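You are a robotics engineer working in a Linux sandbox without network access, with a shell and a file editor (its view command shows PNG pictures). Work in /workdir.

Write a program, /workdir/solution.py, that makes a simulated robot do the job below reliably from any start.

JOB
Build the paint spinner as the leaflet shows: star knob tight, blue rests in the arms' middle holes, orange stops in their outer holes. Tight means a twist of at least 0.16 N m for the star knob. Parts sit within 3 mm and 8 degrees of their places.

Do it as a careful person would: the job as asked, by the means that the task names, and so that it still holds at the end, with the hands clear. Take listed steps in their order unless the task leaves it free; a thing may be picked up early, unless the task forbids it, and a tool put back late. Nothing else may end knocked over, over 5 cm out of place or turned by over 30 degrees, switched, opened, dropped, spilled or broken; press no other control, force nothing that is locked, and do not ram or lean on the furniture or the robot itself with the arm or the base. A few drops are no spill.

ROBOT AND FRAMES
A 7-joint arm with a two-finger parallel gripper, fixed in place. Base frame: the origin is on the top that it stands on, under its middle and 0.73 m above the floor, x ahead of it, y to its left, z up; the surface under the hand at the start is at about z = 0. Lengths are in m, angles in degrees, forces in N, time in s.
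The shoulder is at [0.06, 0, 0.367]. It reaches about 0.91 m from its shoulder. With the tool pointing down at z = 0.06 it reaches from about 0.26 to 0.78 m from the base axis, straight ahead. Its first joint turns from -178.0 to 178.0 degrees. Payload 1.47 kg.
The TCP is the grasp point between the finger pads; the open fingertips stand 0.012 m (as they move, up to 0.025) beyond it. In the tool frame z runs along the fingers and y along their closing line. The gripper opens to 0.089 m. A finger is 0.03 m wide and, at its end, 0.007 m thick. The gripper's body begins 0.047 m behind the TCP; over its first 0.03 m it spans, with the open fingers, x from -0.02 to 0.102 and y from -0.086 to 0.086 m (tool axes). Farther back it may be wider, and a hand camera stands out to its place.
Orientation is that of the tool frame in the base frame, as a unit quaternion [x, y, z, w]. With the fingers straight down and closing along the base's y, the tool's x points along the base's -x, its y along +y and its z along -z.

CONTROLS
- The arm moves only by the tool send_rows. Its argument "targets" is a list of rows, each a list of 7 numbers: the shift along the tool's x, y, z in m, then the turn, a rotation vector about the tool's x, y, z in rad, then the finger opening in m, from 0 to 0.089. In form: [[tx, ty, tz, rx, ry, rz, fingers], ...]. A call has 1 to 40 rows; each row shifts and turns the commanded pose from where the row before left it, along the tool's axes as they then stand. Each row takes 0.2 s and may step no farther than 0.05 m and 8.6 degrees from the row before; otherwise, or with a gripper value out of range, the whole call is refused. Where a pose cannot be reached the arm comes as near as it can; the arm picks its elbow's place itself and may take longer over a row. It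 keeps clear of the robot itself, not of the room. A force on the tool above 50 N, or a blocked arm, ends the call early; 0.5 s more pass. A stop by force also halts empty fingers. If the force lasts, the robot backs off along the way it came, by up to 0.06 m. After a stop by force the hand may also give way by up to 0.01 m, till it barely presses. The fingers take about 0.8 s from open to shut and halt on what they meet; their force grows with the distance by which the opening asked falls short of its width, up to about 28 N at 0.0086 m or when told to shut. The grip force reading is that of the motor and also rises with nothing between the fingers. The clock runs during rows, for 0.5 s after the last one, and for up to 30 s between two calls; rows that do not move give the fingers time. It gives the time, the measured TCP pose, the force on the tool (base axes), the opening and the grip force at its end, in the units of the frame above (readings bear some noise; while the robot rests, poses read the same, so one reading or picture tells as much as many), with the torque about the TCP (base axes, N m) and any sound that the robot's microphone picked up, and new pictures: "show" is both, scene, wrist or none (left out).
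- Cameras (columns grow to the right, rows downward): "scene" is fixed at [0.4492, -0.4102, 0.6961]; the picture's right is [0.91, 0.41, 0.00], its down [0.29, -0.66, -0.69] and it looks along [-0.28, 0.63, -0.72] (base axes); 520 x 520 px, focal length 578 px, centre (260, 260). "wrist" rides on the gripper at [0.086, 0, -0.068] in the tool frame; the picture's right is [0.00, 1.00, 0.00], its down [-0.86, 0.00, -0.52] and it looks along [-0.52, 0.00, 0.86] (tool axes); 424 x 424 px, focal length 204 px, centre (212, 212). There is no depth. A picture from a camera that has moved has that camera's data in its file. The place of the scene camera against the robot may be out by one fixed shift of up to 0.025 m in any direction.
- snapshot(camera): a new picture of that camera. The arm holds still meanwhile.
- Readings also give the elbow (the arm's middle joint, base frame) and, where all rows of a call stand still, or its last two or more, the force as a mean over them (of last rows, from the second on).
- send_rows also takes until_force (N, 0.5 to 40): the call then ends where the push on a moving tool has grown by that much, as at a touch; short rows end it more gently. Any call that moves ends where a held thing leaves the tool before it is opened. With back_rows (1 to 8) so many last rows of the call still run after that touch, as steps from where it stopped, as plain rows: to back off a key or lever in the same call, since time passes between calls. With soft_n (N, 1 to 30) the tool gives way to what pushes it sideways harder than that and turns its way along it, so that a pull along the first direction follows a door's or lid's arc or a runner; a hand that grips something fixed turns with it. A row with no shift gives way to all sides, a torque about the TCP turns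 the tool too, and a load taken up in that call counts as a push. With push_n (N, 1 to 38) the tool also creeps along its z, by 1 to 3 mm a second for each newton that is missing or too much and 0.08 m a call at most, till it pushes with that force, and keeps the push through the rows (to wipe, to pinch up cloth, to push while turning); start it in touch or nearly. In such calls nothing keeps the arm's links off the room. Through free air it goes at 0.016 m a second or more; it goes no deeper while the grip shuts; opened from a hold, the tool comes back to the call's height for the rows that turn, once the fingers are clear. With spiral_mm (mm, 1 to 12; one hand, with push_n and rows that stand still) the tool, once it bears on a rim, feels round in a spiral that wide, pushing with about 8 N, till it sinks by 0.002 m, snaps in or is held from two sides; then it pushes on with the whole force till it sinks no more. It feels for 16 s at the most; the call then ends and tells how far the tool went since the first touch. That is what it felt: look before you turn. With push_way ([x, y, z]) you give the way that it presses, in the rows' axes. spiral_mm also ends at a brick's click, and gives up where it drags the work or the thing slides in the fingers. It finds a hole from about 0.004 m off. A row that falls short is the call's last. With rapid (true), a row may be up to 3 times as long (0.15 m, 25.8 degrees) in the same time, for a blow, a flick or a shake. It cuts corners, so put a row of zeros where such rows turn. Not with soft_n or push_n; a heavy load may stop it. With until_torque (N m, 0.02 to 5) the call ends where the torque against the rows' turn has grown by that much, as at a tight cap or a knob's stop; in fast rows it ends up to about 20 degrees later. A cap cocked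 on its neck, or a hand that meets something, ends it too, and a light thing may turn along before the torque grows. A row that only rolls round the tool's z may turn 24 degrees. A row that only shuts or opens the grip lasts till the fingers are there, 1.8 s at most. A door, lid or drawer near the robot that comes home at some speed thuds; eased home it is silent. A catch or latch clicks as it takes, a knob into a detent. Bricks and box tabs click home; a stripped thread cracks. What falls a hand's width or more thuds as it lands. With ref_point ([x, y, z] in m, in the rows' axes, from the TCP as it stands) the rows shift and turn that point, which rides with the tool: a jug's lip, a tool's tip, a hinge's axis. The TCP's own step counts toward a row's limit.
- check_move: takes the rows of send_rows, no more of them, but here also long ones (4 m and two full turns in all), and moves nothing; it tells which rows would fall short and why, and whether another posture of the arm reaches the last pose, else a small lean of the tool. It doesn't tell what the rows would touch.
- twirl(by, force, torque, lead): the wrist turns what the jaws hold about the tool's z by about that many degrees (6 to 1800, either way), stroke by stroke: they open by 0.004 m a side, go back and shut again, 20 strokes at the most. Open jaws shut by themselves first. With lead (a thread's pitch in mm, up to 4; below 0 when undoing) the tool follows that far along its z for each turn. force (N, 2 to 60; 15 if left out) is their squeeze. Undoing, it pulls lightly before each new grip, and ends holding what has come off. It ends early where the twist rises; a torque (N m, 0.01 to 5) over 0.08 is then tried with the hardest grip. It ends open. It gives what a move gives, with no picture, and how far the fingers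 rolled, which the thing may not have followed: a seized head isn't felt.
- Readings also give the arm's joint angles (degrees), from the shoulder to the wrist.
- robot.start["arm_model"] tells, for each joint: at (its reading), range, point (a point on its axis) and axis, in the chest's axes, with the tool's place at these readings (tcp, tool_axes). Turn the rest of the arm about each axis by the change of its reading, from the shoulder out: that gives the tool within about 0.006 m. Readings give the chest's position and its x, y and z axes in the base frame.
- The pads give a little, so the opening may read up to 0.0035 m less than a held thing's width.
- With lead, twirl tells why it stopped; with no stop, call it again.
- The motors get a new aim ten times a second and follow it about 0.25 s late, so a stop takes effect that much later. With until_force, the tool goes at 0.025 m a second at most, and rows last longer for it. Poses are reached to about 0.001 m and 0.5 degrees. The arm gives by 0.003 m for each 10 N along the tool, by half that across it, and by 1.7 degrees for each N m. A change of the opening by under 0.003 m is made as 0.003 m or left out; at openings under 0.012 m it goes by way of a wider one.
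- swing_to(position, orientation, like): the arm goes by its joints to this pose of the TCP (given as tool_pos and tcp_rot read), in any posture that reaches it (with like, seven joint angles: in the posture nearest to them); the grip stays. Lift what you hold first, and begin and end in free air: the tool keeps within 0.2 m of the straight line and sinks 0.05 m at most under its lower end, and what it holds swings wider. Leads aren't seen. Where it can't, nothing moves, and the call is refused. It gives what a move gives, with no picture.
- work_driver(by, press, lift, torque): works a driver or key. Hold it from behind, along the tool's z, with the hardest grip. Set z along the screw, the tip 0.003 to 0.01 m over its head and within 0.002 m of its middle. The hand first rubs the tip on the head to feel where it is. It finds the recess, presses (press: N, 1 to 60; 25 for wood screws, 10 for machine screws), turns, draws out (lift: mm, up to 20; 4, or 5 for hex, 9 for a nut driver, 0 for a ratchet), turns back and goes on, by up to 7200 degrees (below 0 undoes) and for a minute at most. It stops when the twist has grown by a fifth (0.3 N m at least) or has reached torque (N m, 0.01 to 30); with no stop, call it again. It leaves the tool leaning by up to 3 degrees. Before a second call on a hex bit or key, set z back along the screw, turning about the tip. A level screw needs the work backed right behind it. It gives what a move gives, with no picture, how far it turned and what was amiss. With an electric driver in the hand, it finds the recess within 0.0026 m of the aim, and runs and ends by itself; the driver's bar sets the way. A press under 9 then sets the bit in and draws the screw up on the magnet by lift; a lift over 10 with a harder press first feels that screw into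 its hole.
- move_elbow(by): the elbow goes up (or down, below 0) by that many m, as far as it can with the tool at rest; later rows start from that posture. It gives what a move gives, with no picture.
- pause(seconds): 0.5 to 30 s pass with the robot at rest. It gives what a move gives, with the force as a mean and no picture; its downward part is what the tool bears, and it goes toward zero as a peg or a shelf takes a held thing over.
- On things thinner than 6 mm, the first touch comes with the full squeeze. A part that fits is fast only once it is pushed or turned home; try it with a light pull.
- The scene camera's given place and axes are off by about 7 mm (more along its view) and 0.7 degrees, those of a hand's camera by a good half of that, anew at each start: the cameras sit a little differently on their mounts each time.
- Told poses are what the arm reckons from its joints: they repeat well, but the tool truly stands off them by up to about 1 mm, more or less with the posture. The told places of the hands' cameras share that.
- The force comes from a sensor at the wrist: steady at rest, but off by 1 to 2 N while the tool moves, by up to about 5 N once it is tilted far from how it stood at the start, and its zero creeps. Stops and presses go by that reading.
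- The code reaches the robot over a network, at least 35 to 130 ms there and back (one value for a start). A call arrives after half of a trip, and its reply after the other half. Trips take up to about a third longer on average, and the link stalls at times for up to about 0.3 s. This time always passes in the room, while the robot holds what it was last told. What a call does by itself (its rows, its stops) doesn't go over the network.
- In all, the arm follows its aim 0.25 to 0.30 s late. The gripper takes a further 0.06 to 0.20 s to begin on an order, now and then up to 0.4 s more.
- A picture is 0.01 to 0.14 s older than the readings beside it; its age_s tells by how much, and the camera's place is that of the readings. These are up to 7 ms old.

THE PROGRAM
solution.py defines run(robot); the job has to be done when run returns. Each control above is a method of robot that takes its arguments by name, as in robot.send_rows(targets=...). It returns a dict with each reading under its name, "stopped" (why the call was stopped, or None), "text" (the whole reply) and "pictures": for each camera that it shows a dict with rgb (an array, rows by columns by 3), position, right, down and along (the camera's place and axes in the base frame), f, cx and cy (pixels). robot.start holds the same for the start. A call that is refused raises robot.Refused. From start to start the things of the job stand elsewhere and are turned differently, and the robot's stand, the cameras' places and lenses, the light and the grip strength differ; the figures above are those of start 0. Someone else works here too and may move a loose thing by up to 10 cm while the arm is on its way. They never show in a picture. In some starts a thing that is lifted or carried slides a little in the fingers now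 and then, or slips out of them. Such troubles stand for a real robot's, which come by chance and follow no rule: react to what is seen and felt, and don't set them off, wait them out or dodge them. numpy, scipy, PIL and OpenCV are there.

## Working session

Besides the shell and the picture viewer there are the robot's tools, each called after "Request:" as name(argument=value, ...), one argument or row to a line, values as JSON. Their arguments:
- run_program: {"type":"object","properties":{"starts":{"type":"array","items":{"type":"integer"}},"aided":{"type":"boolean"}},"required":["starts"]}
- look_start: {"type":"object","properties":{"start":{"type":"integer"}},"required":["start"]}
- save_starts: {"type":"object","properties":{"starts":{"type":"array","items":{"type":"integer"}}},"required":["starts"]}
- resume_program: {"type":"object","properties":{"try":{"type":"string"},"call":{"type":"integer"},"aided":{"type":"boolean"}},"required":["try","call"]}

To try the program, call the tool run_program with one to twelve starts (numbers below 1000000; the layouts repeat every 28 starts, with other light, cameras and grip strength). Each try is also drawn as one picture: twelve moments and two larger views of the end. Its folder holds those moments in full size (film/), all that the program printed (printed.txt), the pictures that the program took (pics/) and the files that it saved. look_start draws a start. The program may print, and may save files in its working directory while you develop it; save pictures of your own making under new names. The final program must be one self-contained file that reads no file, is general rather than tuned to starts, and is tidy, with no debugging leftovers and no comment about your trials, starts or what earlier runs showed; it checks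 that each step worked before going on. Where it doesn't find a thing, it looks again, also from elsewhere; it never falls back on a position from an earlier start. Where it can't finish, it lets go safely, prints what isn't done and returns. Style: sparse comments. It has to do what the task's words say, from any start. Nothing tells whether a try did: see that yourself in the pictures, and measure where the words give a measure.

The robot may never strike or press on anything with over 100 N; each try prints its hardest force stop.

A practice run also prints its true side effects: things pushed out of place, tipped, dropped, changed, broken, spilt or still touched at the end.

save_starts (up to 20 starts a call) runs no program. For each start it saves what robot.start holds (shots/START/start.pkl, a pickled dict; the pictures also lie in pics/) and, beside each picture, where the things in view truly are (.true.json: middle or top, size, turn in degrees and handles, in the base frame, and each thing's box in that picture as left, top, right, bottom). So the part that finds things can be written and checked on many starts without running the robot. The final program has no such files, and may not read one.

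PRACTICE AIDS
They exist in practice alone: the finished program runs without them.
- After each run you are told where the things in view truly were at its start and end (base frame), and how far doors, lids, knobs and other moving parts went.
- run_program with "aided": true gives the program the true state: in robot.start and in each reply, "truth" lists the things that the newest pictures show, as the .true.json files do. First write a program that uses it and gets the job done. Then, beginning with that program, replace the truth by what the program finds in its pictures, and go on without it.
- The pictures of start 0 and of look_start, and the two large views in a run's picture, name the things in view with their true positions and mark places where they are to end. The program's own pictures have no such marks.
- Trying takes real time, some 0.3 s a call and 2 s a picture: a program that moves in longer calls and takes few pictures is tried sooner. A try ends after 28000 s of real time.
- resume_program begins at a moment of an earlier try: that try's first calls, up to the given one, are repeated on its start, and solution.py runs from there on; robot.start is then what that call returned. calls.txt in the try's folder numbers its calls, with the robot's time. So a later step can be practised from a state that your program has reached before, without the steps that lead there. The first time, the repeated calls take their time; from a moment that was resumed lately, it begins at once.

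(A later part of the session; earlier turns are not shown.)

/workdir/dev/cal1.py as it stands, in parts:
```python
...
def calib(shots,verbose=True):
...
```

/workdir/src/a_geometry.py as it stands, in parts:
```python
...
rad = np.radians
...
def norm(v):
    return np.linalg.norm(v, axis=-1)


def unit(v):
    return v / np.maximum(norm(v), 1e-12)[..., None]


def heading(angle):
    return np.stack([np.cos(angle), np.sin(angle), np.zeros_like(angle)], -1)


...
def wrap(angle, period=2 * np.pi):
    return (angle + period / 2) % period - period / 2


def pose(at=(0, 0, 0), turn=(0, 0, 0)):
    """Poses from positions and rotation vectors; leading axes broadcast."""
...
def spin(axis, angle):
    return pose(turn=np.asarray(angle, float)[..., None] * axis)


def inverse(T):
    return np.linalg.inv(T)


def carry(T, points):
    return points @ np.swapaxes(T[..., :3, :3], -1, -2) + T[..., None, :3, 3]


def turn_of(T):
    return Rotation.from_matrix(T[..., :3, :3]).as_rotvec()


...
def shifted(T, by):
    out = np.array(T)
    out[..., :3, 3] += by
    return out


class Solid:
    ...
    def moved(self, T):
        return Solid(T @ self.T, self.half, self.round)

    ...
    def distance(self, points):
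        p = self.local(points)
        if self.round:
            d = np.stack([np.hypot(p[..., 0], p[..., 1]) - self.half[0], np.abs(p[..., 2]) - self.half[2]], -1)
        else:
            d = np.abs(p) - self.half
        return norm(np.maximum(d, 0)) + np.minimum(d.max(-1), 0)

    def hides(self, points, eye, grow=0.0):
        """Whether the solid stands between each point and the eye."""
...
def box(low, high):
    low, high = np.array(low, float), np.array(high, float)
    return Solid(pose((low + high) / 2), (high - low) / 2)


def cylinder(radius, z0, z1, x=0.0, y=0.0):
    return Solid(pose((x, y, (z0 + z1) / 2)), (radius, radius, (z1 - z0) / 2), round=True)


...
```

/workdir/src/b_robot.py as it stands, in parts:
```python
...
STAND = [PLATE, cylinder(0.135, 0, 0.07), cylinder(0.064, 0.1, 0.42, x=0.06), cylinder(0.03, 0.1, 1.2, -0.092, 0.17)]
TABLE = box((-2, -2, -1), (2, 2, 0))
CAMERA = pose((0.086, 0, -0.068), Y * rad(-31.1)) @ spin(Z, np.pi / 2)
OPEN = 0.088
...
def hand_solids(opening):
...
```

View /workdir/pics/m.png

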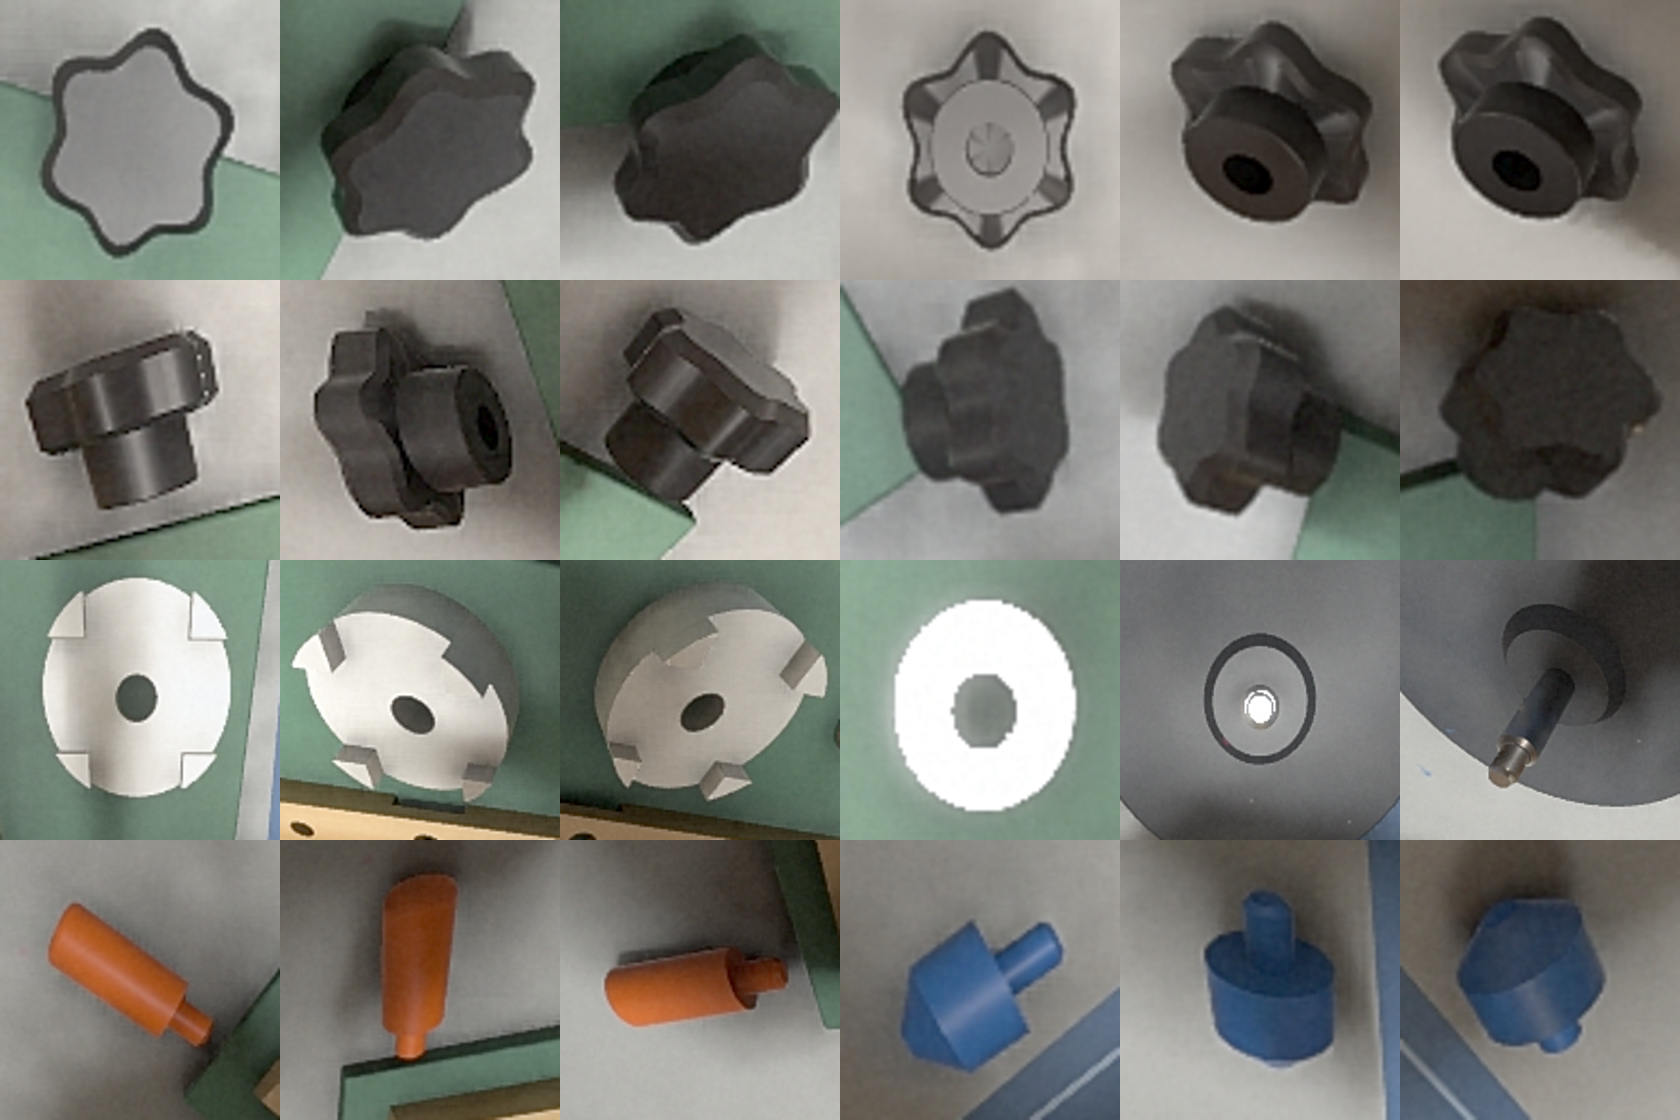

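```bash
cd /workdir && cat > src/c_shapes.py <<'E'
# ---------------------------------------------------------------- the things' shapes

def circle(sides):
    return heading(np.arange(sides) * 2 * np.pi / sides)[:, :2] / np.cos(np.pi / sides) ** 0.7


def rectangle(a, b):
    return np.array([(a, b), (-a, b), (-a, -b), (a, -b)])


def loft(outline, profile, T=np.eye(4), spacing=0.003):
    """Edge samples of an outline that is scaled and raised by each (scale, z) of the profile.

    A sample holds its point, the stretch of edge it stands for, and the normals of the two faces there.
    """
    rings = np.array([np.c_[outline * scale, np.full(len(outline), z)] for scale, z in profile])
    beside = np.roll(rings, -1, 1)
    faces = unit(np.cross(beside[1:] - rings[:-1], rings[1:] - beside[:-1]))
    edges = np.concatenate([np.stack([rings[1:-1], beside[1:-1], faces[:-1], faces[1:]], 2),
                            np.stack([rings[:-1], rings[1:], np.roll(faces, 1, 1), faces], 2)])
    samples = []
    for start, end, one, other in edges.reshape(-1, 4, 3):
        count = max(1, round(norm(end - start) / spacing))
        if one @ other < 0.9999:
            samples += [(start + (end - start) * (i + 0.5) / count, (end - start) / count, one, other)
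                        for i in range(count)]
    samples = np.array(samples) @ T[:3, :3].T
    samples[:, 0] += T[:3, 3]
    return samples


def prism(outline, z0, z1, **options):
    return loft(outline, [(0, z0), (1, z0), (1, z1), (0, z1)], **options)


def mouth(radius, z, way, x=0.0):
    """The rim of a hole that opens upward (way 1) or downward (way -1)."""
    rim = loft(circle(16), [(radius * 1.1, z), (radius, z), (radius, z - way * 1e-5)][::way], pose((x, 0, 0)))
    return rim[norm(rim[:, 1]) > 1e-4]


class Shape:
    """A kind of thing: its colour, its edges for the pictures, and its solids for hiding and collisions."""

    def __init__(self, name, colour, solids, *edges, turns=0):
        self.name, self.colour, self.solids, self.turns = name, colour, solids, turns
        self.points, self.stretch, self.one, self.other = np.concatenate(edges).transpose(1, 0, 2)
        self.sharp = (self.one * self.other).sum(1) < np.cos(rad(28))
        self.height = self.points[:, 2].max()
        self.radius = norm(self.points[:, :2]).max()
        self.middle = Z * self.height / 2


def make_hub():
    post = np.r_[[(0.0143, 0.0143)], 0.0275 * heading(rad(np.linspace(31.3, 58.7, 4)))[:, :2]]
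    quarters = [spin(Z, k * np.pi / 2) for k in range(4)]
    body = prism(circle(48) * 0.0275, 0, 0.022)
    body = body[(body[:, 0, 2] < 0.0219) | (np.abs(body[:, 0, :2]).min(1) < 0.0143)]
    posts = np.concatenate([prism(post, 0.022, 0.031, T=T) for T in quarters])
    posts = posts[(posts[:, 0, 2] > 0.0221) | (norm(posts[:, 0, :2]) < 0.027)]
    solids = [cylinder(0.0275, 0, 0.022)] + [box((0.0143, 0.0143, 0.021), (0.0205, 0.0205, 0.031)).moved(T) for T in quarters]
    return Shape("hub", "metal", solids, body, posts, mouth(0.0063, 0.022, 1), mouth(0.0063, 0, -1), turns=4)


def make_arm():
    """With its notch up."""
    side = np.array([(0.125, 0), (0.125, 0.014), (0.0142, 0.014), (0.0142, 0.007)])
    side = np.r_[side, side[::-1] * (-1, 1)]
    body = prism(side, -0.014, 0.014, T=spin(X, np.pi / 2), spacing=0.005)
    flank = np.abs(body[:, 0, 1]) > 0.0139
    body[:, 2:] = np.where(flank[:, None, None] & (np.abs(body[:, 2:, 1:2]) > 0.5),
                           np.sign(body[:, :1, 1:2]) * Y, body[:, 2:])
    body = body[(body[:, 2] * body[:, 3]).sum(1) < 0.9]
    holes = [mouth(0.0042, z, way, sign * x) for x in HOLES for sign in (1, -1) for z, way in ((0.014, 1), (0, -1))]
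    solids = [box((-0.125, -0.014, 0), (0.125, 0.014, 0.007)), box((0.0142, -0.014, 0), (0.125, 0.014, 0.014)),
              box((-0.125, -0.014, 0), (-0.0142, 0.014, 0.014))]
    return Shape("arm", "wood", solids, body, mouth(0.0063, 0.007, 1), mouth(0.0063, 0, -1), *holes, turns=2)


def make_knob():
    angle = np.arange(48) * np.pi / 24
    star = heading(angle)[:, :2] * (0.0143 + 0.0032 * ((1 + np.cos(6 * angle)) / 2) ** 1.4)[:, None]
    return Shape("star knob", "black", [cylinder(0.0105, 0, 0.012), cylinder(0.0152, 0.0115, 0.0245)],
                 loft(circle(24), [(0, 0), (0.0105, 0), (0.0105, 0.0115), (0.012, 0.0115)]), mouth(0.004, 0, -1),
                 loft(star, [(0.8, 0.0115), (1, 0.0125), (1, 0.022), (0.87, 0.0245), (0, 0.0245)]), turns=6)


def make_peg(name, colour, solids, top):
    profile = [(0, 0), (0.003, 0), (0.004, 0.001), (0.004, PIN), (top[0][0], PIN), *top, (0, top[-1][1])]
    return Shape(name, colour, [cylinder(0.004, 0, PIN + 0.001), *solids], loft(circle(24), profile))


HOLES, PIN = (0.05, 0.08, 0.11), 0.012
FOOT = Shape("foot", "dark", [cylinder(0.08, 0, 0.01), cylinder(0.016, 0, 0.026), cylinder(0.006, 0, 0.073),
                              cylinder(0.004, 0, 0.086)],
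             loft(circle(64), [(0, 0), (0.08, 0), (0.08, 0.01), (0, 0.01)]),
             loft(circle(24), [(0.03, 0.01), (0.018, 0.01), (0.015, 0.026), (0.006, 0.026), (0.006, 0.072),
                               (0.004, 0.074), (0.004, 0.085), (0.003, 0.086), (0, 0.086)]))
BEARING = Shape("bearing", "metal", [cylinder(0.017, 0, 0.01)],
                prism(circle(36) * 0.017, 0, 0.01), mouth(0.0063, 0.01, 1), mouth(0.0063, 0, -1))
HUB, ARM, KNOB = make_hub(), make_arm(), make_knob()
REST = make_peg("blue rest", "blue", [cylinder(0.011, PIN, 0.025), cylinder(0.007, PIN, 0.029), cylinder(0.003, PIN, 0.034)],
                [(0.011, 0.025), (0.003, 0.034)])
STOP = make_peg("orange stop", "orange", [cylinder(0.008, PIN, 0.048)], [(0.008, 0.0465), (0.0065, 0.048)])
PARTS_BOARD = Shape("parts board", "green", [box((-0.14, -0.095, 0), (0.14, 0.095, 0.008))],
                    prism(rectangle(0.14, 0.095), 0, 0.008, spacing=0.008), turns=2)
PEG_BOARD = Shape("peg board", "board", [box((-0.103, -0.055, 0), (0.103, 0.055, 0.008)),
                                         box((-0.091, -0.043, 0), (0.091, 0.043, 0.022))],
                  prism(rectangle(0.103, 0.055), 0, 0.008, spacing=0.008),
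                  prism(rectangle(0.091, 0.043), 0.008, 0.022, spacing=0.008), turns=2)


E
cat > src/d_match.py <<'E'
# ---------------------------------------------------------------- matching shapes to pictures

def ramp(value, low, high):
    return np.clip((value - low) / (high - low), 0, 1)


def likeness(colour, rgb):
    return np.ones(rgb.shape[:-1])


class View:
    """A wrist picture. `mount` is the camera's pose on the tool, shared by all views."""

    def __init__(self, picture, tool, opening, mount, balance):
        self.tool, self.mount = tool, mount
        self.hand = [solid.moved(tool) for solid in hand_solids(opening)]
        self.f, self.centre = picture["f"], np.array([picture["cx"], picture["cy"]]) - 0.5
        rgb = np.float32(picture["rgb"] * balance)
        self.fine, self.coarse = cv2.GaussianBlur(rgb, (0, 0), 0.6), cv2.GaussianBlur(rgb, (0, 0), 1.2)

    @property
    def camera(self):
        return self.tool @ self.mount

    def pixels(self, points):
        """Where points appear, and whether that is within the picture."""
        local = (points - self.camera[:3, 3]) @ self.camera[:3, :3]
        uv = self.f * local[..., :2] / np.maximum(local[..., 2:], 1e-3)
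        return uv + self.centre, np.all(np.abs(uv) < self.centre - 4, -1) & (local[..., 2] > 0.02)

    def sees(self, points, blockers):
        free, eye = self.pixels(points)[1], self.camera[:3, 3]
        if free.any():
            flat = points[free]
            middle = flat.mean(0)
            sight, spread = np.linspace(eye, middle, 30), norm(flat - middle).max() + 0.015
            for solid in self.hand + blockers:
                if solid.distance(sight).min() < spread:
                    free[free] = ~solid.hides(points[free], eye, 0.0005)
        return free

    def colours(self, uv, coarse=False):
        flat = np.float32(uv).reshape(-1, 2)
        padded = np.resize(flat, (len(flat) // 512 + 1, 512, 2))
        found = cv2.remap(self.coarse if coarse else self.fine, padded, None, cv2.INTER_LINEAR,
                          borderMode=cv2.BORDER_REPLICATE)
        return found.reshape(-1, 3)[:len(flat)].reshape(uv.shape[:-1] + (3,))


def contrast(change):
    grey = change.mean(-1, keepdims=True)
    return grey[..., 0] ** 2 + 1.5 * ((change - grey) ** 2).sum(-1)


class Match:
    """The picture's edges beside a shape's edges, for several poses of the shape at once."""

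    def __init__(self, shape, poses, view, blockers, reach):
        camera = view.camera
        eyes = np.einsum("hji,hj->hi", poses[:, :3, :3], camera[:3, 3] - poses[:, :3, 3])
        front = [eyes @ normal.T > (normal * shape.points).sum(1) for normal in (shape.one, shape.other)]
        h, i = np.nonzero((front[0] != front[1]) | (front[0] & shape.sharp))
        for solid in shape.solids:
            free = ~solid.hides(shape.points[i], eyes[h], -0.0004)
            h, i = h[free], i[free]
        points = np.einsum("nij,nj->ni", poses[h, :3, :3], shape.points[i]) + poses[h, :3, 3]
        free = view.sees(points, blockers)
        h, i, points = h[free], i[free], points[free]
        outline = front[0][h, i] != front[1][h, i]

        ray = (points - camera[:3, 3]) @ camera[:3, :3]
        turn = camera[:3, :3].T @ poses[h, :3, :3]
        stretch, outward = (np.einsum("nij,nj->ni", turn, v) for v in (shape.stretch[i], shape.one[i] + shape.other[i]))
        across = np.cross(ray, stretch)
        length = norm(across[:, :2]) + 1e-12
        across *= (np.where((across * outward).sum(1) < 0, -1, 1) / length)[:, None]
        self.pose, self.points, self.uv = h, points, view.pixels(points)[0]
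        self.slope = view.f / ray[:, 2:] * across @ camera[:3, :3].T
        self.weight = np.minimum(view.f * length / ray[:, 2] ** 2, 6) * np.where(outline, 1, 0.5)
        self.offset, self.support = self.scan(shape.colour, view, across[:, :2], outline, reach)

    def scan(self, colour, view, normal, outline, reach):
        step = 1 if reach <= 4 else reach / 4
        steps = np.arange(-np.ceil(reach / step) - 2, np.ceil(reach / step) + 3) * step
        line = self.uv[:, None] + steps[:, None] * normal[:, None]
        aside = 0.8 * step * normal[:, None, ::-1] * (1, -1)
        left, right = view.colours(line + aside, step > 1.4), view.colours(line - aside, step > 1.4)
        rgb = (left + right) / 2
        change = contrast(rgb[:, 2:] - rgb[:, :-2]) - contrast(left - right)[:, 1:-1]
        edge = np.sqrt(np.maximum(change, 0)) / (rgb[:, 1:-1].mean(-1) + 40)
        before, here, after = edge[:, :-2], edge[:, 1:-1], edge[:, 2:]
        offset = steps[2:-2] + step * np.clip((after - before) / (4 * here - 2 * before - 2 * after + 1e-9), -0.5, 0.5)
        support = here ** 2 / (here ** 2 + 0.1 ** 2) * (here >= np.maximum(before, after))
        like = likeness(colour, rgb)
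        inside, outside = like[:, :-4], like[:, 4:]
        support *= np.where(outline[:, None], (0.1 + 0.9 * inside) * (1 - 0.6 * outside * (colour != "metal")),
                            0.2 + 0.8 * np.maximum(inside, outside))
        best = np.argmax(support * np.exp(-(offset / reach) ** 2 * 1.5), 1)[:, None]
        return np.take_along_axis(offset, best, 1)[:, 0], np.take_along_axis(support, best, 1)[:, 0]

    def trust(self, scale):
        return self.weight * self.support / (1 + (self.offset / scale) ** 2) ** 2

    def totals(self, count):
        """For each pose, the length of edge that the picture bears out and the length that should show."""
        borne = self.weight * self.support * np.exp(-(self.offset / 1.2) ** 2)
        return np.array([np.bincount(self.pose, values, count) for values in (borne, self.weight)])


def stiffness(shift, turn, frame=np.eye(4)):
    """How firmly a pose is believed, from its spreads along and about the frame's axes."""
    axes = np.kron(np.eye(2), frame[:3, :3])
    return axes @ np.diag(np.r_[np.ones(3) * shift, np.ones(3) * turn] ** -2.0) @ axes.T


def nudged(shape, poses, steps):
    middle = carry(poses, shape.middle[None])[..., 0, :]
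    return pose(middle + steps[..., :3], steps[..., 3:]) @ shifted(poses, -middle)


def refine(shape, starts, views, blockers, belief, reaches, poses=None):
    """Draws the poses onto the pictures' edges, searching by each reach in turn (pixels)."""
    poses, count = starts if poses is None else poses, len(starts)
    for reach in reaches:
        middle = carry(poses, shape.middle[None])[:, 0]
        drift = np.c_[middle - carry(starts, shape.middle[None])[:, 0], turn_of(poses @ np.swapaxes(starts, 1, 2))]
        A, b = np.tile(belief, (count, 1, 1)), -drift @ belief
        for view in views:
            match = Match(shape, poses, view, blockers, reach)
            J = np.c_[match.slope, np.cross(match.points - middle[match.pose], match.slope)]
            weighted = J * (match.trust(0.6 * reach) / reach ** 2)[:, None]
            np.add.at(A, match.pose, weighted[:, :, None] * J[:, None])
            np.add.at(b, match.pose, weighted * match.offset[:, None])
        poses = nudged(shape, poses, 1.2 * np.linalg.solve(A, b[..., None])[..., 0])
    return poses


def agreement(shape, poses, views, blockers):
    """The share of each pose's edges that the pictures bear out."""
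    borne, due = sum(Match(shape, poses, view, blockers, 2).totals(len(poses)) for view in views)
    return borne / (due + 15)


E
cat > dev/vlib.py <<'E'
import glob,pickle,time,sys,os,warnings
for _f in sorted(glob.glob('src/*.py')): exec(compile(open(_f).read(),_f,'exec'))
from PIL import Image, ImageDraw
np.set_printoptions(precision=2,suppress=True,linewidth=200)
MOUNTS=pickle.load(open('dev/mounts_c.pkl','rb')) if os.path.exists('dev/mounts_c.pkl') else {}
SETS=sorted(glob.glob('runs/00[89]_start*/data.pkl'),key=lambda f:int(f.split('start')[1].split('/')[0]))
def sno(f): return int(f.split('start')[1].split('/')[0])
KIND={'spinner foot':FOOT,'thrust bearing':BEARING,'spinner hub':HUB,'spinner arm':ARM,'star knob':KNOB,'blue canvas rest':REST,'orange canvas stop':STOP,'spinner parts board':PARTS_BOARD,'peg board':PEG_BOARD}
def true_pose(t):
    sh=KIND[t['name']]; yaw=rad(t['yaw']+(90 if 'board' in t['name'] else 0))
    return pose(t['centre'],Z*yaw)@spin(X,rad(t['tilt']))@pose(-sh.middle)
def load(f,mount=None,bal=None):
    d=pickle.load(open(f,'rb')); m=(MOUNTS.get(f,CAMERA) if mount is None else mount).copy()
    if bal is None: bal=grey_balance([s['pic'] for s in d['shots'][:8]]) if 'grey_balance' in globals() else np.ones(3)
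    for s in d['shots']: s['view']=View(s['pic'],s['T'],s['w'],m,bal)
    d['mount']=m; return d
def overlay(view,items,blockers=(),size=280,half=None,gamma=0.7):
    sh,T=items[0]; c=carry(T,sh.middle[None]); uv=view.pixels(c)[0][0]; z=carry(inverse(view.camera),c)[0,2]
    r=half or max(sh.radius*2,sh.height)*0.8/z*204; k=size/2/r
    A=np.array([[k,0,size/2-k*uv[0]],[0,k,size/2-k*uv[1]]])
    im=cv2.warpAffine(view.fine,A,(size,size),flags=cv2.INTER_CUBIC); im=np.ascontiguousarray((np.clip(im/255,0,1)**gamma*255).astype('u1'))
    for sh,T in items:
        m=Match(sh,T[None],view,list(blockers),2); s=m.support*np.exp(-(m.offset/1.2)**2)
        for p,q in zip(m.uv@A[:,:2].T+A[:,2],s): cv2.circle(im,(int(p[0]*8),int(p[1]*8)),8,(0,255,0) if q>0.3 else (255,0,255),-1,shift=3)
    return im
def sheet(tiles,cols=6,name='pics/m.png'):
    h,w=tiles[0].shape[:2]; W=Image.new('RGB',(w*cols,h*((len(tiles)+cols-1)//cols)))
    for k,t in enumerate(tiles): W.paste(Image.fromarray(t),(k%cols*w,k//cols*h))
    W.save(name)
E
sed -i 's/CAMERA = pose((0.086, 0, -0.068), Y \* rad(-31.1))/CAMERA = pose((0.0865, 0, -0.0678), Y * rad(-31.1))/' src/b_robot.py
printf '\n\n' >> src/b_robot.py; tail -c 200 src/a_geometry.py | cat -A | tail -4
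cat > dev/t7.py <<'E'
exec(open('dev/cal1.py').read().split("if __name__")[0])
import warnings; warnings.simplefilter('ignore')
told=lambda p:p['T']@CAMERA
out={}
for f in sorted(glob.glob('runs/00[89]_start*/data.pkl')):
    d=pickle.load(open(f,'rb'))['shots']
    for s in d: s['pic']['T']=s['T']
    M,P=calib(d,False); out[f]=CAMERA@M
pickle.dump(out,open('dev/mounts_c.pkl','wb'))
E
python3 dev/t7.py
cat > dev/t8.py <<'E'
exec(open('dev/vlib.py').read())
tiles=[]
for st in eval(sys.argv[1]):
  f=[f for f in SETS if sno(f)==st][0]; d=load(f)
  for k,t in d['truth'].items():
    vs=[s['view'] for s in d['shots'] if s['tag'].startswith(f'{k}:')]
    if not vs or t['tilt'] not in(0,180): continue
    sh=KIND[t['name']]; t0=time.time(); T0=true_pose(t)[None]
    T=refine(sh,T0,vs,STAND,stiffness(0.01,0.3),[6,4,3,2,2,1.5])
    print(sh.name,(T[0]-T0[0])[:3,3]*1000,np.degrees(turn_of(T@inverse(T0)))[0],agreement(sh,T,vs,STAND),round(time.time()-t0,2))
    tiles+=[overlay(v,[(sh,T[0])],STAND) for v in vs]
sheet(tiles[:24])
E
python3 dev/t8.py [2]
```

```text
    points = carry(T, spheres[:, :3])$
    return np.concatenate([points, np.broadcast_to(spheres[:, 3:], points.shape[:-1] + (1,))], -1)$
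$
$
foot [ 0.5  -0.57  0.47] [-0.45  0.01  0.45] [0.27] 0.04
bearing [0.49 0.22 0.4 ] [ 3.28 -0.21 -5.12] [0.6] 0.02
hub [1.16 0.57 0.83] [-0.16 -0.61 -0.47] [0.3] 0.04
arm [ 0.27 -0.19  0.39] [0.41 0.09 0.08] [0.38] 0.04
arm [ 0.54 -0.3  -0.23] [0.17 0.01 0.07] [0.33] 0.04
blue rest [0.4  0.06 0.61] [ 0.08 -0.26 -3.22] [0.39] 0.02
blue rest [-1.35 -0.06 -0.38] [0.1  0.67 5.36] [0.41] 0.02
blue rest [ 0.17 -0.23 -0.37] [-0.08  0.13  0.68] [0.4] 0.02
orange stop [-1.16  0.05 -0.75] [-0.37  0.5  -2.29] [0.34] 0.01
star knob [ 1.52 -1.13 -1.2 ] [-5.71 -3.04  4.83] [0.15] 0.02
```

View /workdir/pics/m.png

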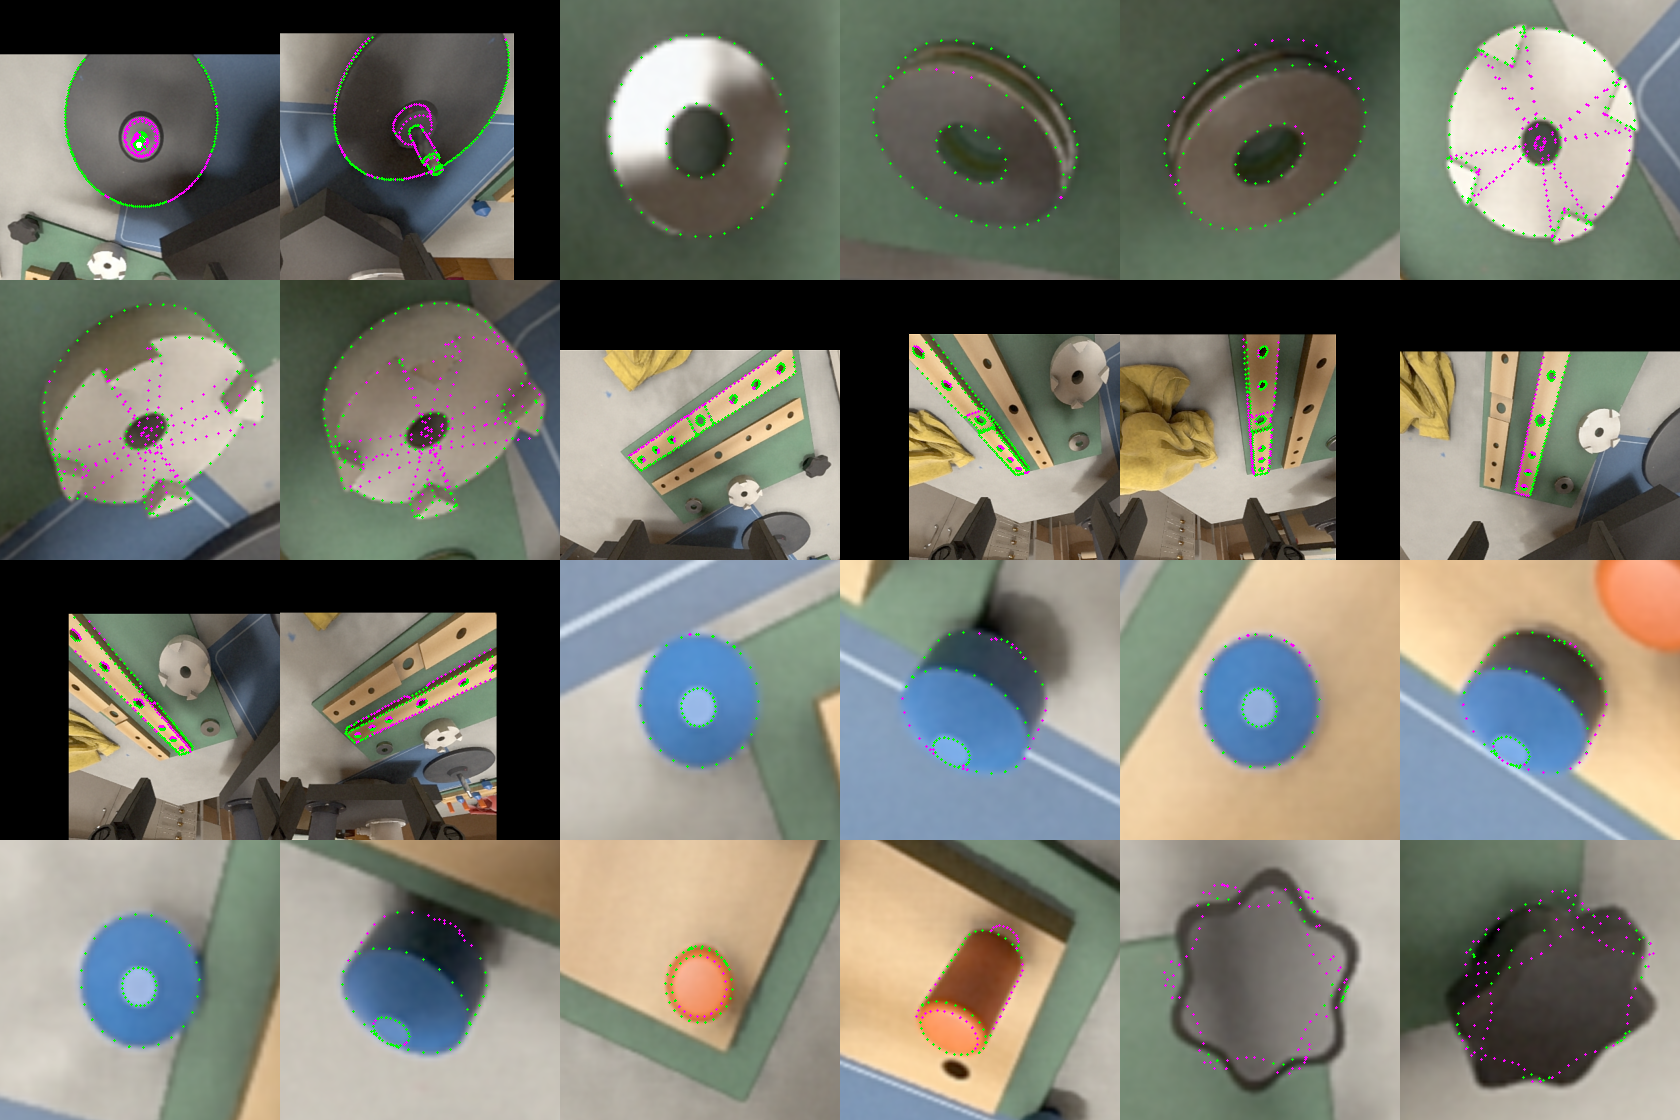

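```bash
cd /workdir && python3 - <<'E'
s=open('src/c_shapes.py').read()
s=s.replace("""    edges = np.concatenate([np.stack""","""    widening, rise = np.diff(profile, axis=0).T
    faces[rise == 0] = -np.sign(widening[rise == 0, None, None]) * Z
    edges = np.concatenate([np.stack""")
a=s.index("    flank = np.abs"); b=s.index("    holes = [mouth")
s=s[:a]+s[b:]
open('src/c_shapes.py','w').write(s)
E
sed -i "s/(90 if 'board' in t\['name'\] else 0)/(90 if 'board' in t['name'] else 30 if 'knob' in t['name'] else 0)/" dev/vlib.py
cat > dev/t9.py <<'E'
exec(open('dev/vlib.py').read())
data={}
for f in SETS:
  d=load(f); pix=np.concatenate([s['view'].fine[::4,::4].reshape(-1,3) for s in d['shots'][:8]])
  sat=1-pix.min(1)/(pix.max(1)+1); g=pix[(sat<0.14)&(pix.mean(1)>100)&(pix.max(1)<240)]; print(sno(f),np.median(g,0),np.median(g/g.mean(1,keepdims=True),0))
  for k,t in d['truth'].items():
    if t['name'] not in KIND or t['tilt'] not in(0,180) or ('canvas' in t['name'] and t['tilt']): continue
    vs=[s['view'] for s in d['shots'] if s['tag'].startswith(f'{k}:')] or ([s['view'] for s in d['shots'][8:]] if 'board' in t['name'] else [])
    if not vs: continue
    sh=KIND[t['name']]; T=refine(sh,true_pose(t)[None],vs,STAND,stiffness(0.003,0.05),[4,3,2,2])
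    for v in vs:
        m=Match(sh,T,v,STAND,2)
        if len(m.uv)<20 or 'peg board'==t['name']: continue
        hull=cv2.convexHull(np.float32(m.uv)); mask=np.zeros((424,424),'u1'); cv2.fillConvexPoly(mask,np.int32(hull.round()),1); mask=cv2.erode(mask,np.ones((5,5)))
        p=v.fine[mask>0]
        if len(p): data.setdefault(sh.name,[]).append(p[np.random.randint(len(p),size=150)])
  data.setdefault('all',[]).append(pix[np.random.randint(len(pix),size=6000)])
tiles=[]
for n,p in data.items():
    p=np.concatenate(p); hsv=cv2.cvtColor(p[None]/255,cv2.COLOR_RGB2HSV)[0]
    im=np.full((420,420,3),255,'u1')
    for q in range(0,360,30): cv2.line(im,(int((q+30)%360*420/360),0),(int((q+30)%360*420/360),420),(200,200,200)); cv2.putText(im,str(q),(int((q+30)%360*420/360),415),0,0.35,(0,0,0))
    for q in range(0,420,42): cv2.line(im,(0,q),(420,q),(200,200,200))
    for c,(h,s,v) in zip(p,hsv): im[min(419,int((1-s)*420)),int((h+30)%360*420/360)]=c
    cv2.putText(im,n,(150,15),0,0.5,(0,0,0)); tiles.append(im); print(n,'V',np.percentile(hsv[:,2]*255,[5,25,50,75,95]))
sheet(tiles,3)
E
python3 dev/t9.py
```

```text
0 [164.62 155.75 144.63] [1.06 1.01 0.93]
2 [172.23 164.8  151.77] [1.06 1.01 0.93]
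3 [154.07 153.06 147.26] [1.02 1.01 0.97]
9 [133.89 138.09 138.54] [0.98 1.01 1.01]
11 [145.52 137.22 130.72] [1.06 1.   0.95]
13 [182.86 174.2  163.93] [1.05 1.   0.94]
14 [178.67 171.12 156.55] [1.06 1.01 0.93]
16 [166.9  160.07 151.03] [1.05 1.01 0.95]
17 [196.57 186.08 171.63] [1.06 1.01 0.93]
19 [158.14 156.22 153.23] [1.01 1.01 0.98]
20 [160.2  153.45 144.9 ] [1.05 1.   0.95]
22 [128.66 123.22 123.98] [1.02 0.98 0.98]
23 [164.66 158.84 151.45] [1.05 1.   0.95]
27 [162.91 161.62 160.4 ] [1.01 1.   0.99]
foot V [ 21.31  41.57  65.47  86.28 120.23]
hub V [ 62.17 115.4  170.68 219.14 254.1 ]
arm V [ 48.58 120.94 184.06 220.88 252.33]
blue rest V [ 35.82  66.85 122.11 161.82 195.06]
orange stop V [ 63.72  95.69 161.23 227.16 254.55]
star knob V [ 16.65  30.29  41.86  68.38 113.93]
bearing V [ 21.84  38.93  68.44 198.78 254.88]
parts board V [ 23.56  57.63  97.85 134.36 227.16]
all V [ 19.87  62.14 110.06 158.48 213.75]
```

View /workdir/pics/m.png

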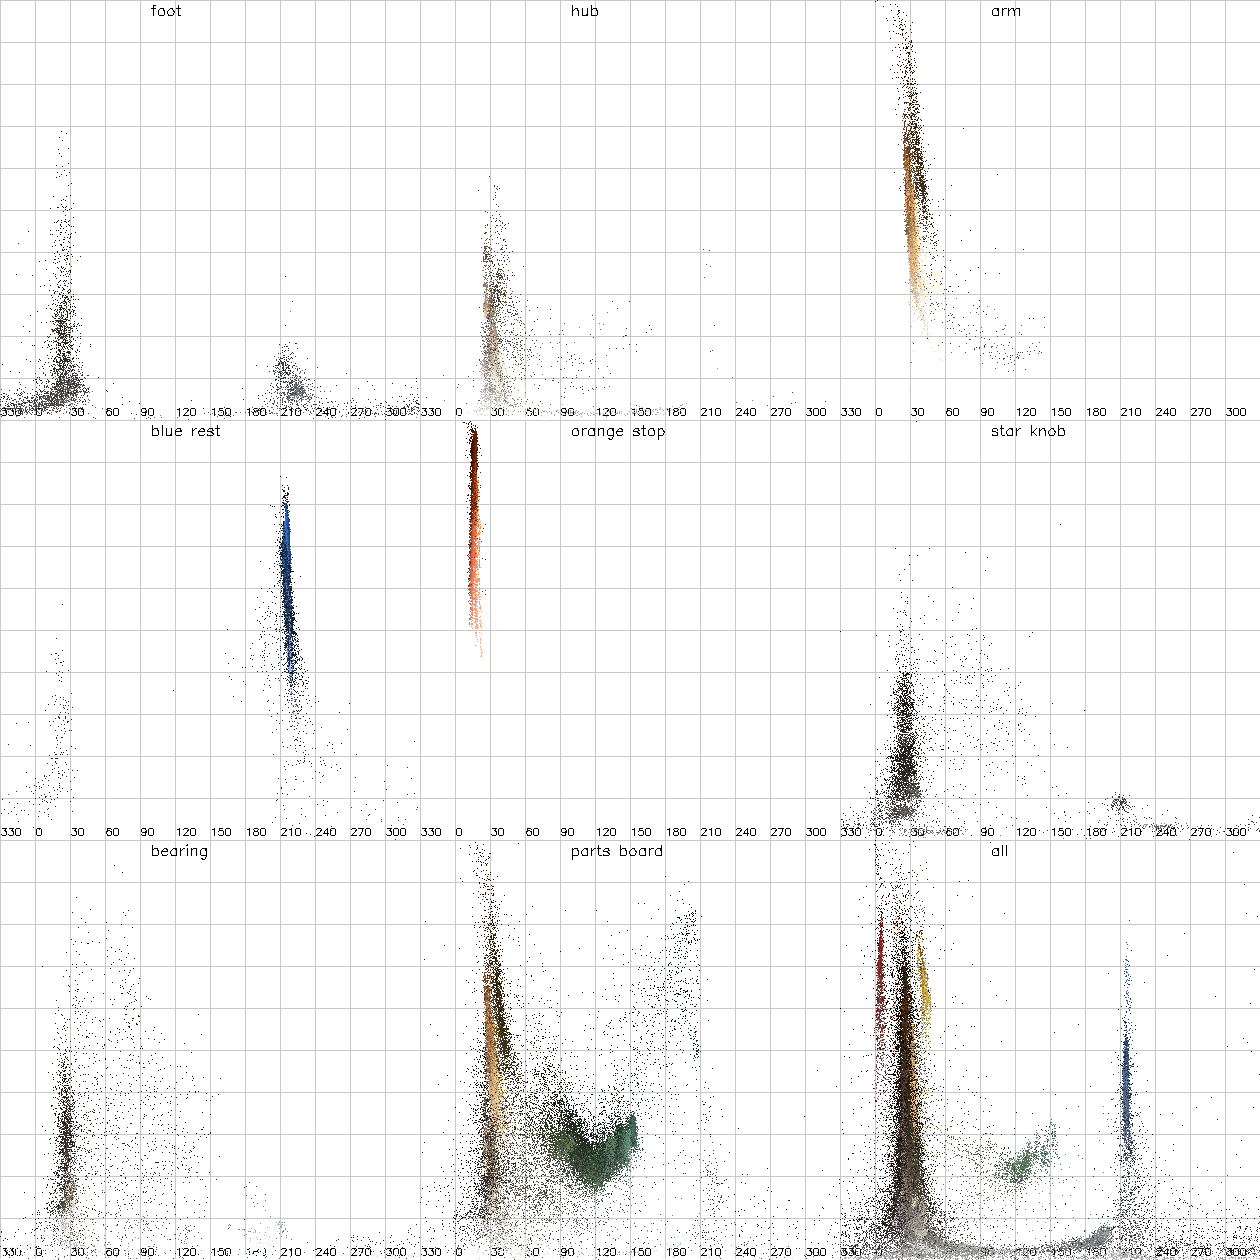

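```bash
cd /workdir && python3 - <<'E'
s=open('src/d_match.py').read()
s=s.replace('''def likeness(colour, rgb):
    return np.ones(rgb.shape[:-1])
''','''HUES = {"orange": (10, 21, 0.42, 0.62), "wood": (24, 42, 0.13, 0.26), "green": (95, 175, 0.08, 0.18),
        "blue": (200, 226, 0.36, 0.68), "red": (-12, 5, 0.35, 0.5), "yellow": (44, 58, 0.45, 0.58)}


def likeness(colour, rgb):
    """How well each pixel suits a colour, from 0 to 1."""
    if colour == "board":
        return np.maximum(likeness("green", rgb), likeness("wood", rgb))
    hsv = cv2.cvtColor(rgb.reshape(1, -1, 3), cv2.COLOR_RGB2HSV).reshape(rgb.shape) if rgb.size else rgb
    hue, value = hsv[..., 0], hsv[..., 2]
    saturation = hsv[..., 1] * value / (value + 4)
    if colour in HUES:
        low, high, pale, full = HUES[colour]
        beyond = np.abs(wrap(hue - (low + high) / 2, 360)) - (high - low) / 2
        return ramp(beyond, 2 + (high - low) / 5, 0) * ramp(saturation, pale, full)
    neutral = ramp(hsv[..., 1] * value / (value + 40), 0.27, 0.12)
    return neutral * {"metal": 1, "dark": ramp(value, 165, 95), "black": ramp(value, 125, 55)}[colour]


def grey_balance(pictures):
    """Channel gains that make the pictures' light, pale areas grey."""
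    rgb = np.concatenate([picture["rgb"][::4, ::4].reshape(-1, 3) for picture in pictures]).astype(float)
    pale = rgb[(rgb.min(1) > 0.84 * rgb.max(1)) & (rgb.mean(1) > 90) & (rgb.max(1) < 240)]
    return np.median(pale.mean(1, keepdims=True) / pale, 0) if len(pale) > 100 else np.ones(3)
''')
s=s.replace("(0.1 + 0.9 * inside)","(0.2 + 0.8 * inside)").replace("0.2 + 0.8 * np.maximum(inside, outside)","0.3 + 0.7 * np.maximum(inside, outside)")
open('src/d_match.py','w').write(s)
E
cat > dev/t10.py <<'E'
exec(open('dev/vlib.py').read())
tiles=[]
for st,i in eval(sys.argv[1]):
    d=load([f for f in SETS if sno(f)==st][0]); v=d['shots'][i]['view']
    L=lambda c:likeness(c,v.fine)
    tiles+=[np.clip(v.fine,0,255).astype('u1'),(255*np.stack([L('orange'),L('green'),L('blue')],-1)).astype('u1'),(255*np.stack([np.maximum(L('red'),L('yellow')),L('wood'),L('black')],-1)).astype('u1'),(255*np.stack([L('metal'),L('dark'),L('dark')],-1)).astype('u1')]
sheet([t[:330] for t in tiles],4)
E
python3 dev/t10.py "[(2,3),(9,4),(22,3)]"
```

```text
(no output)
```

View /workdir/pics/m.png

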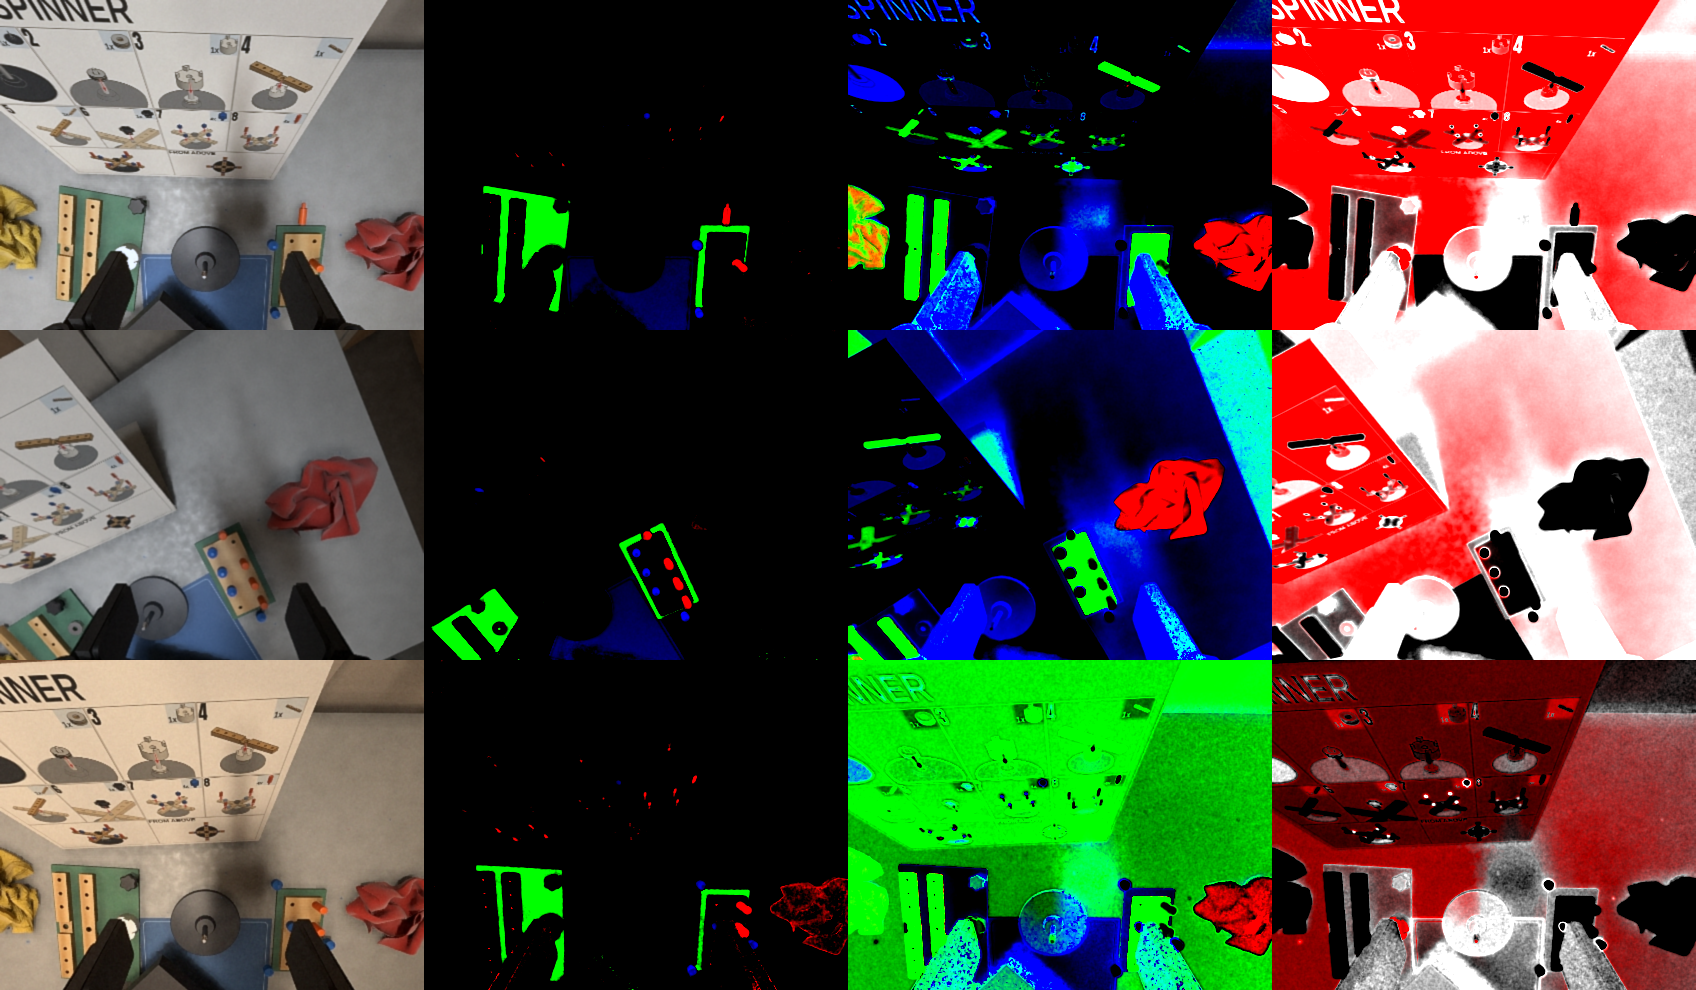

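```bash
cd /workdir && python3 - <<'E'
s=open('src/d_match.py').read()
a=s.index("    pale = rgb[(rgb.min"); b=s.index("class View")
s=s[:a]+'''    rgb, gains = rgb[(rgb.mean(1) > 95) & (rgb.max(1) < 245)], np.ones(3)
    for share in (0.6, 0.7, 0.8, 0.87):
        pale = rgb[(rgb * gains).min(1) > share * (rgb * gains).max(1)]
        if len(pale) > 100:
            gains = np.median(pale.mean(1, keepdims=True) / pale, 0)
    return gains


'''+s[b:]
open('src/d_match.py','w').write(s)
E
python3 - <<'E'
exec(open('dev/vlib.py').read())
for f in SETS:
    d=pickle.load(open(f,'rb'))['shots']; g=np.array([grey_balance([s['pic']]) for s in d])
    print(sno(f),grey_balance([s['pic'] for s in d[:8]]),np.percentile(g[:,2]/g[:,0],[5,25,50,75,95]))
print(np.sort([ (lambda g:g[2]/g[0])(grey_balance([pickle.load(open(f,'rb'))['pictures']['wrist']])) for f in glob.glob('shots/*/start.pkl')]))
E
python3 dev/t10.py "[(22,3),(22,12)]"
```

```text
0 [0.93 1.   1.08] [1.13 1.14 1.15 1.16 1.18]
2 [0.93 0.99 1.09] [1.14 1.15 1.17 1.2  1.25]
3 [0.98 0.99 1.03] [1.05 1.05 1.06 1.06 1.13]
9 [1.02 0.99 0.99] [0.94 0.96 0.97 0.99 1.03]
11 [0.94 1.   1.06] [1.1  1.11 1.13 1.14 1.17]
13 [0.95 1.   1.06] [1.1  1.11 1.12 1.13 1.18]
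14 [0.93 0.99 1.1 ] [1.14 1.16 1.17 1.19 1.2 ]
16 [0.95 1.   1.06] [1.1  1.11 1.12 1.13 1.18]
17 [0.93 0.99 1.09] [1.15 1.17 1.18 1.2  1.25]
19 [0.99 0.99 1.02] [1.01 1.02 1.03 1.04 1.09]
20 [0.95 1.   1.06] [1.1  1.11 1.12 1.13 1.21]
22 [0.86 1.01 1.17] [1.33 1.34 1.35 1.36 1.39]
23 [0.95 1.   1.05] [1.08 1.09 1.11 1.13 1.16]
27 [0.99 1.   1.01] [0.99 1.   1.01 1.03 1.08]
[0.98 0.99 1.01 1.02 1.02 1.02 1.04 1.04 1.06 1.1  1.1  1.1  1.11 1.11 1.12 1.12 1.12 1.12 1.14 1.15 1.16 1.16 1.17 1.18 1.19 1.19 1.2  1.39]
```

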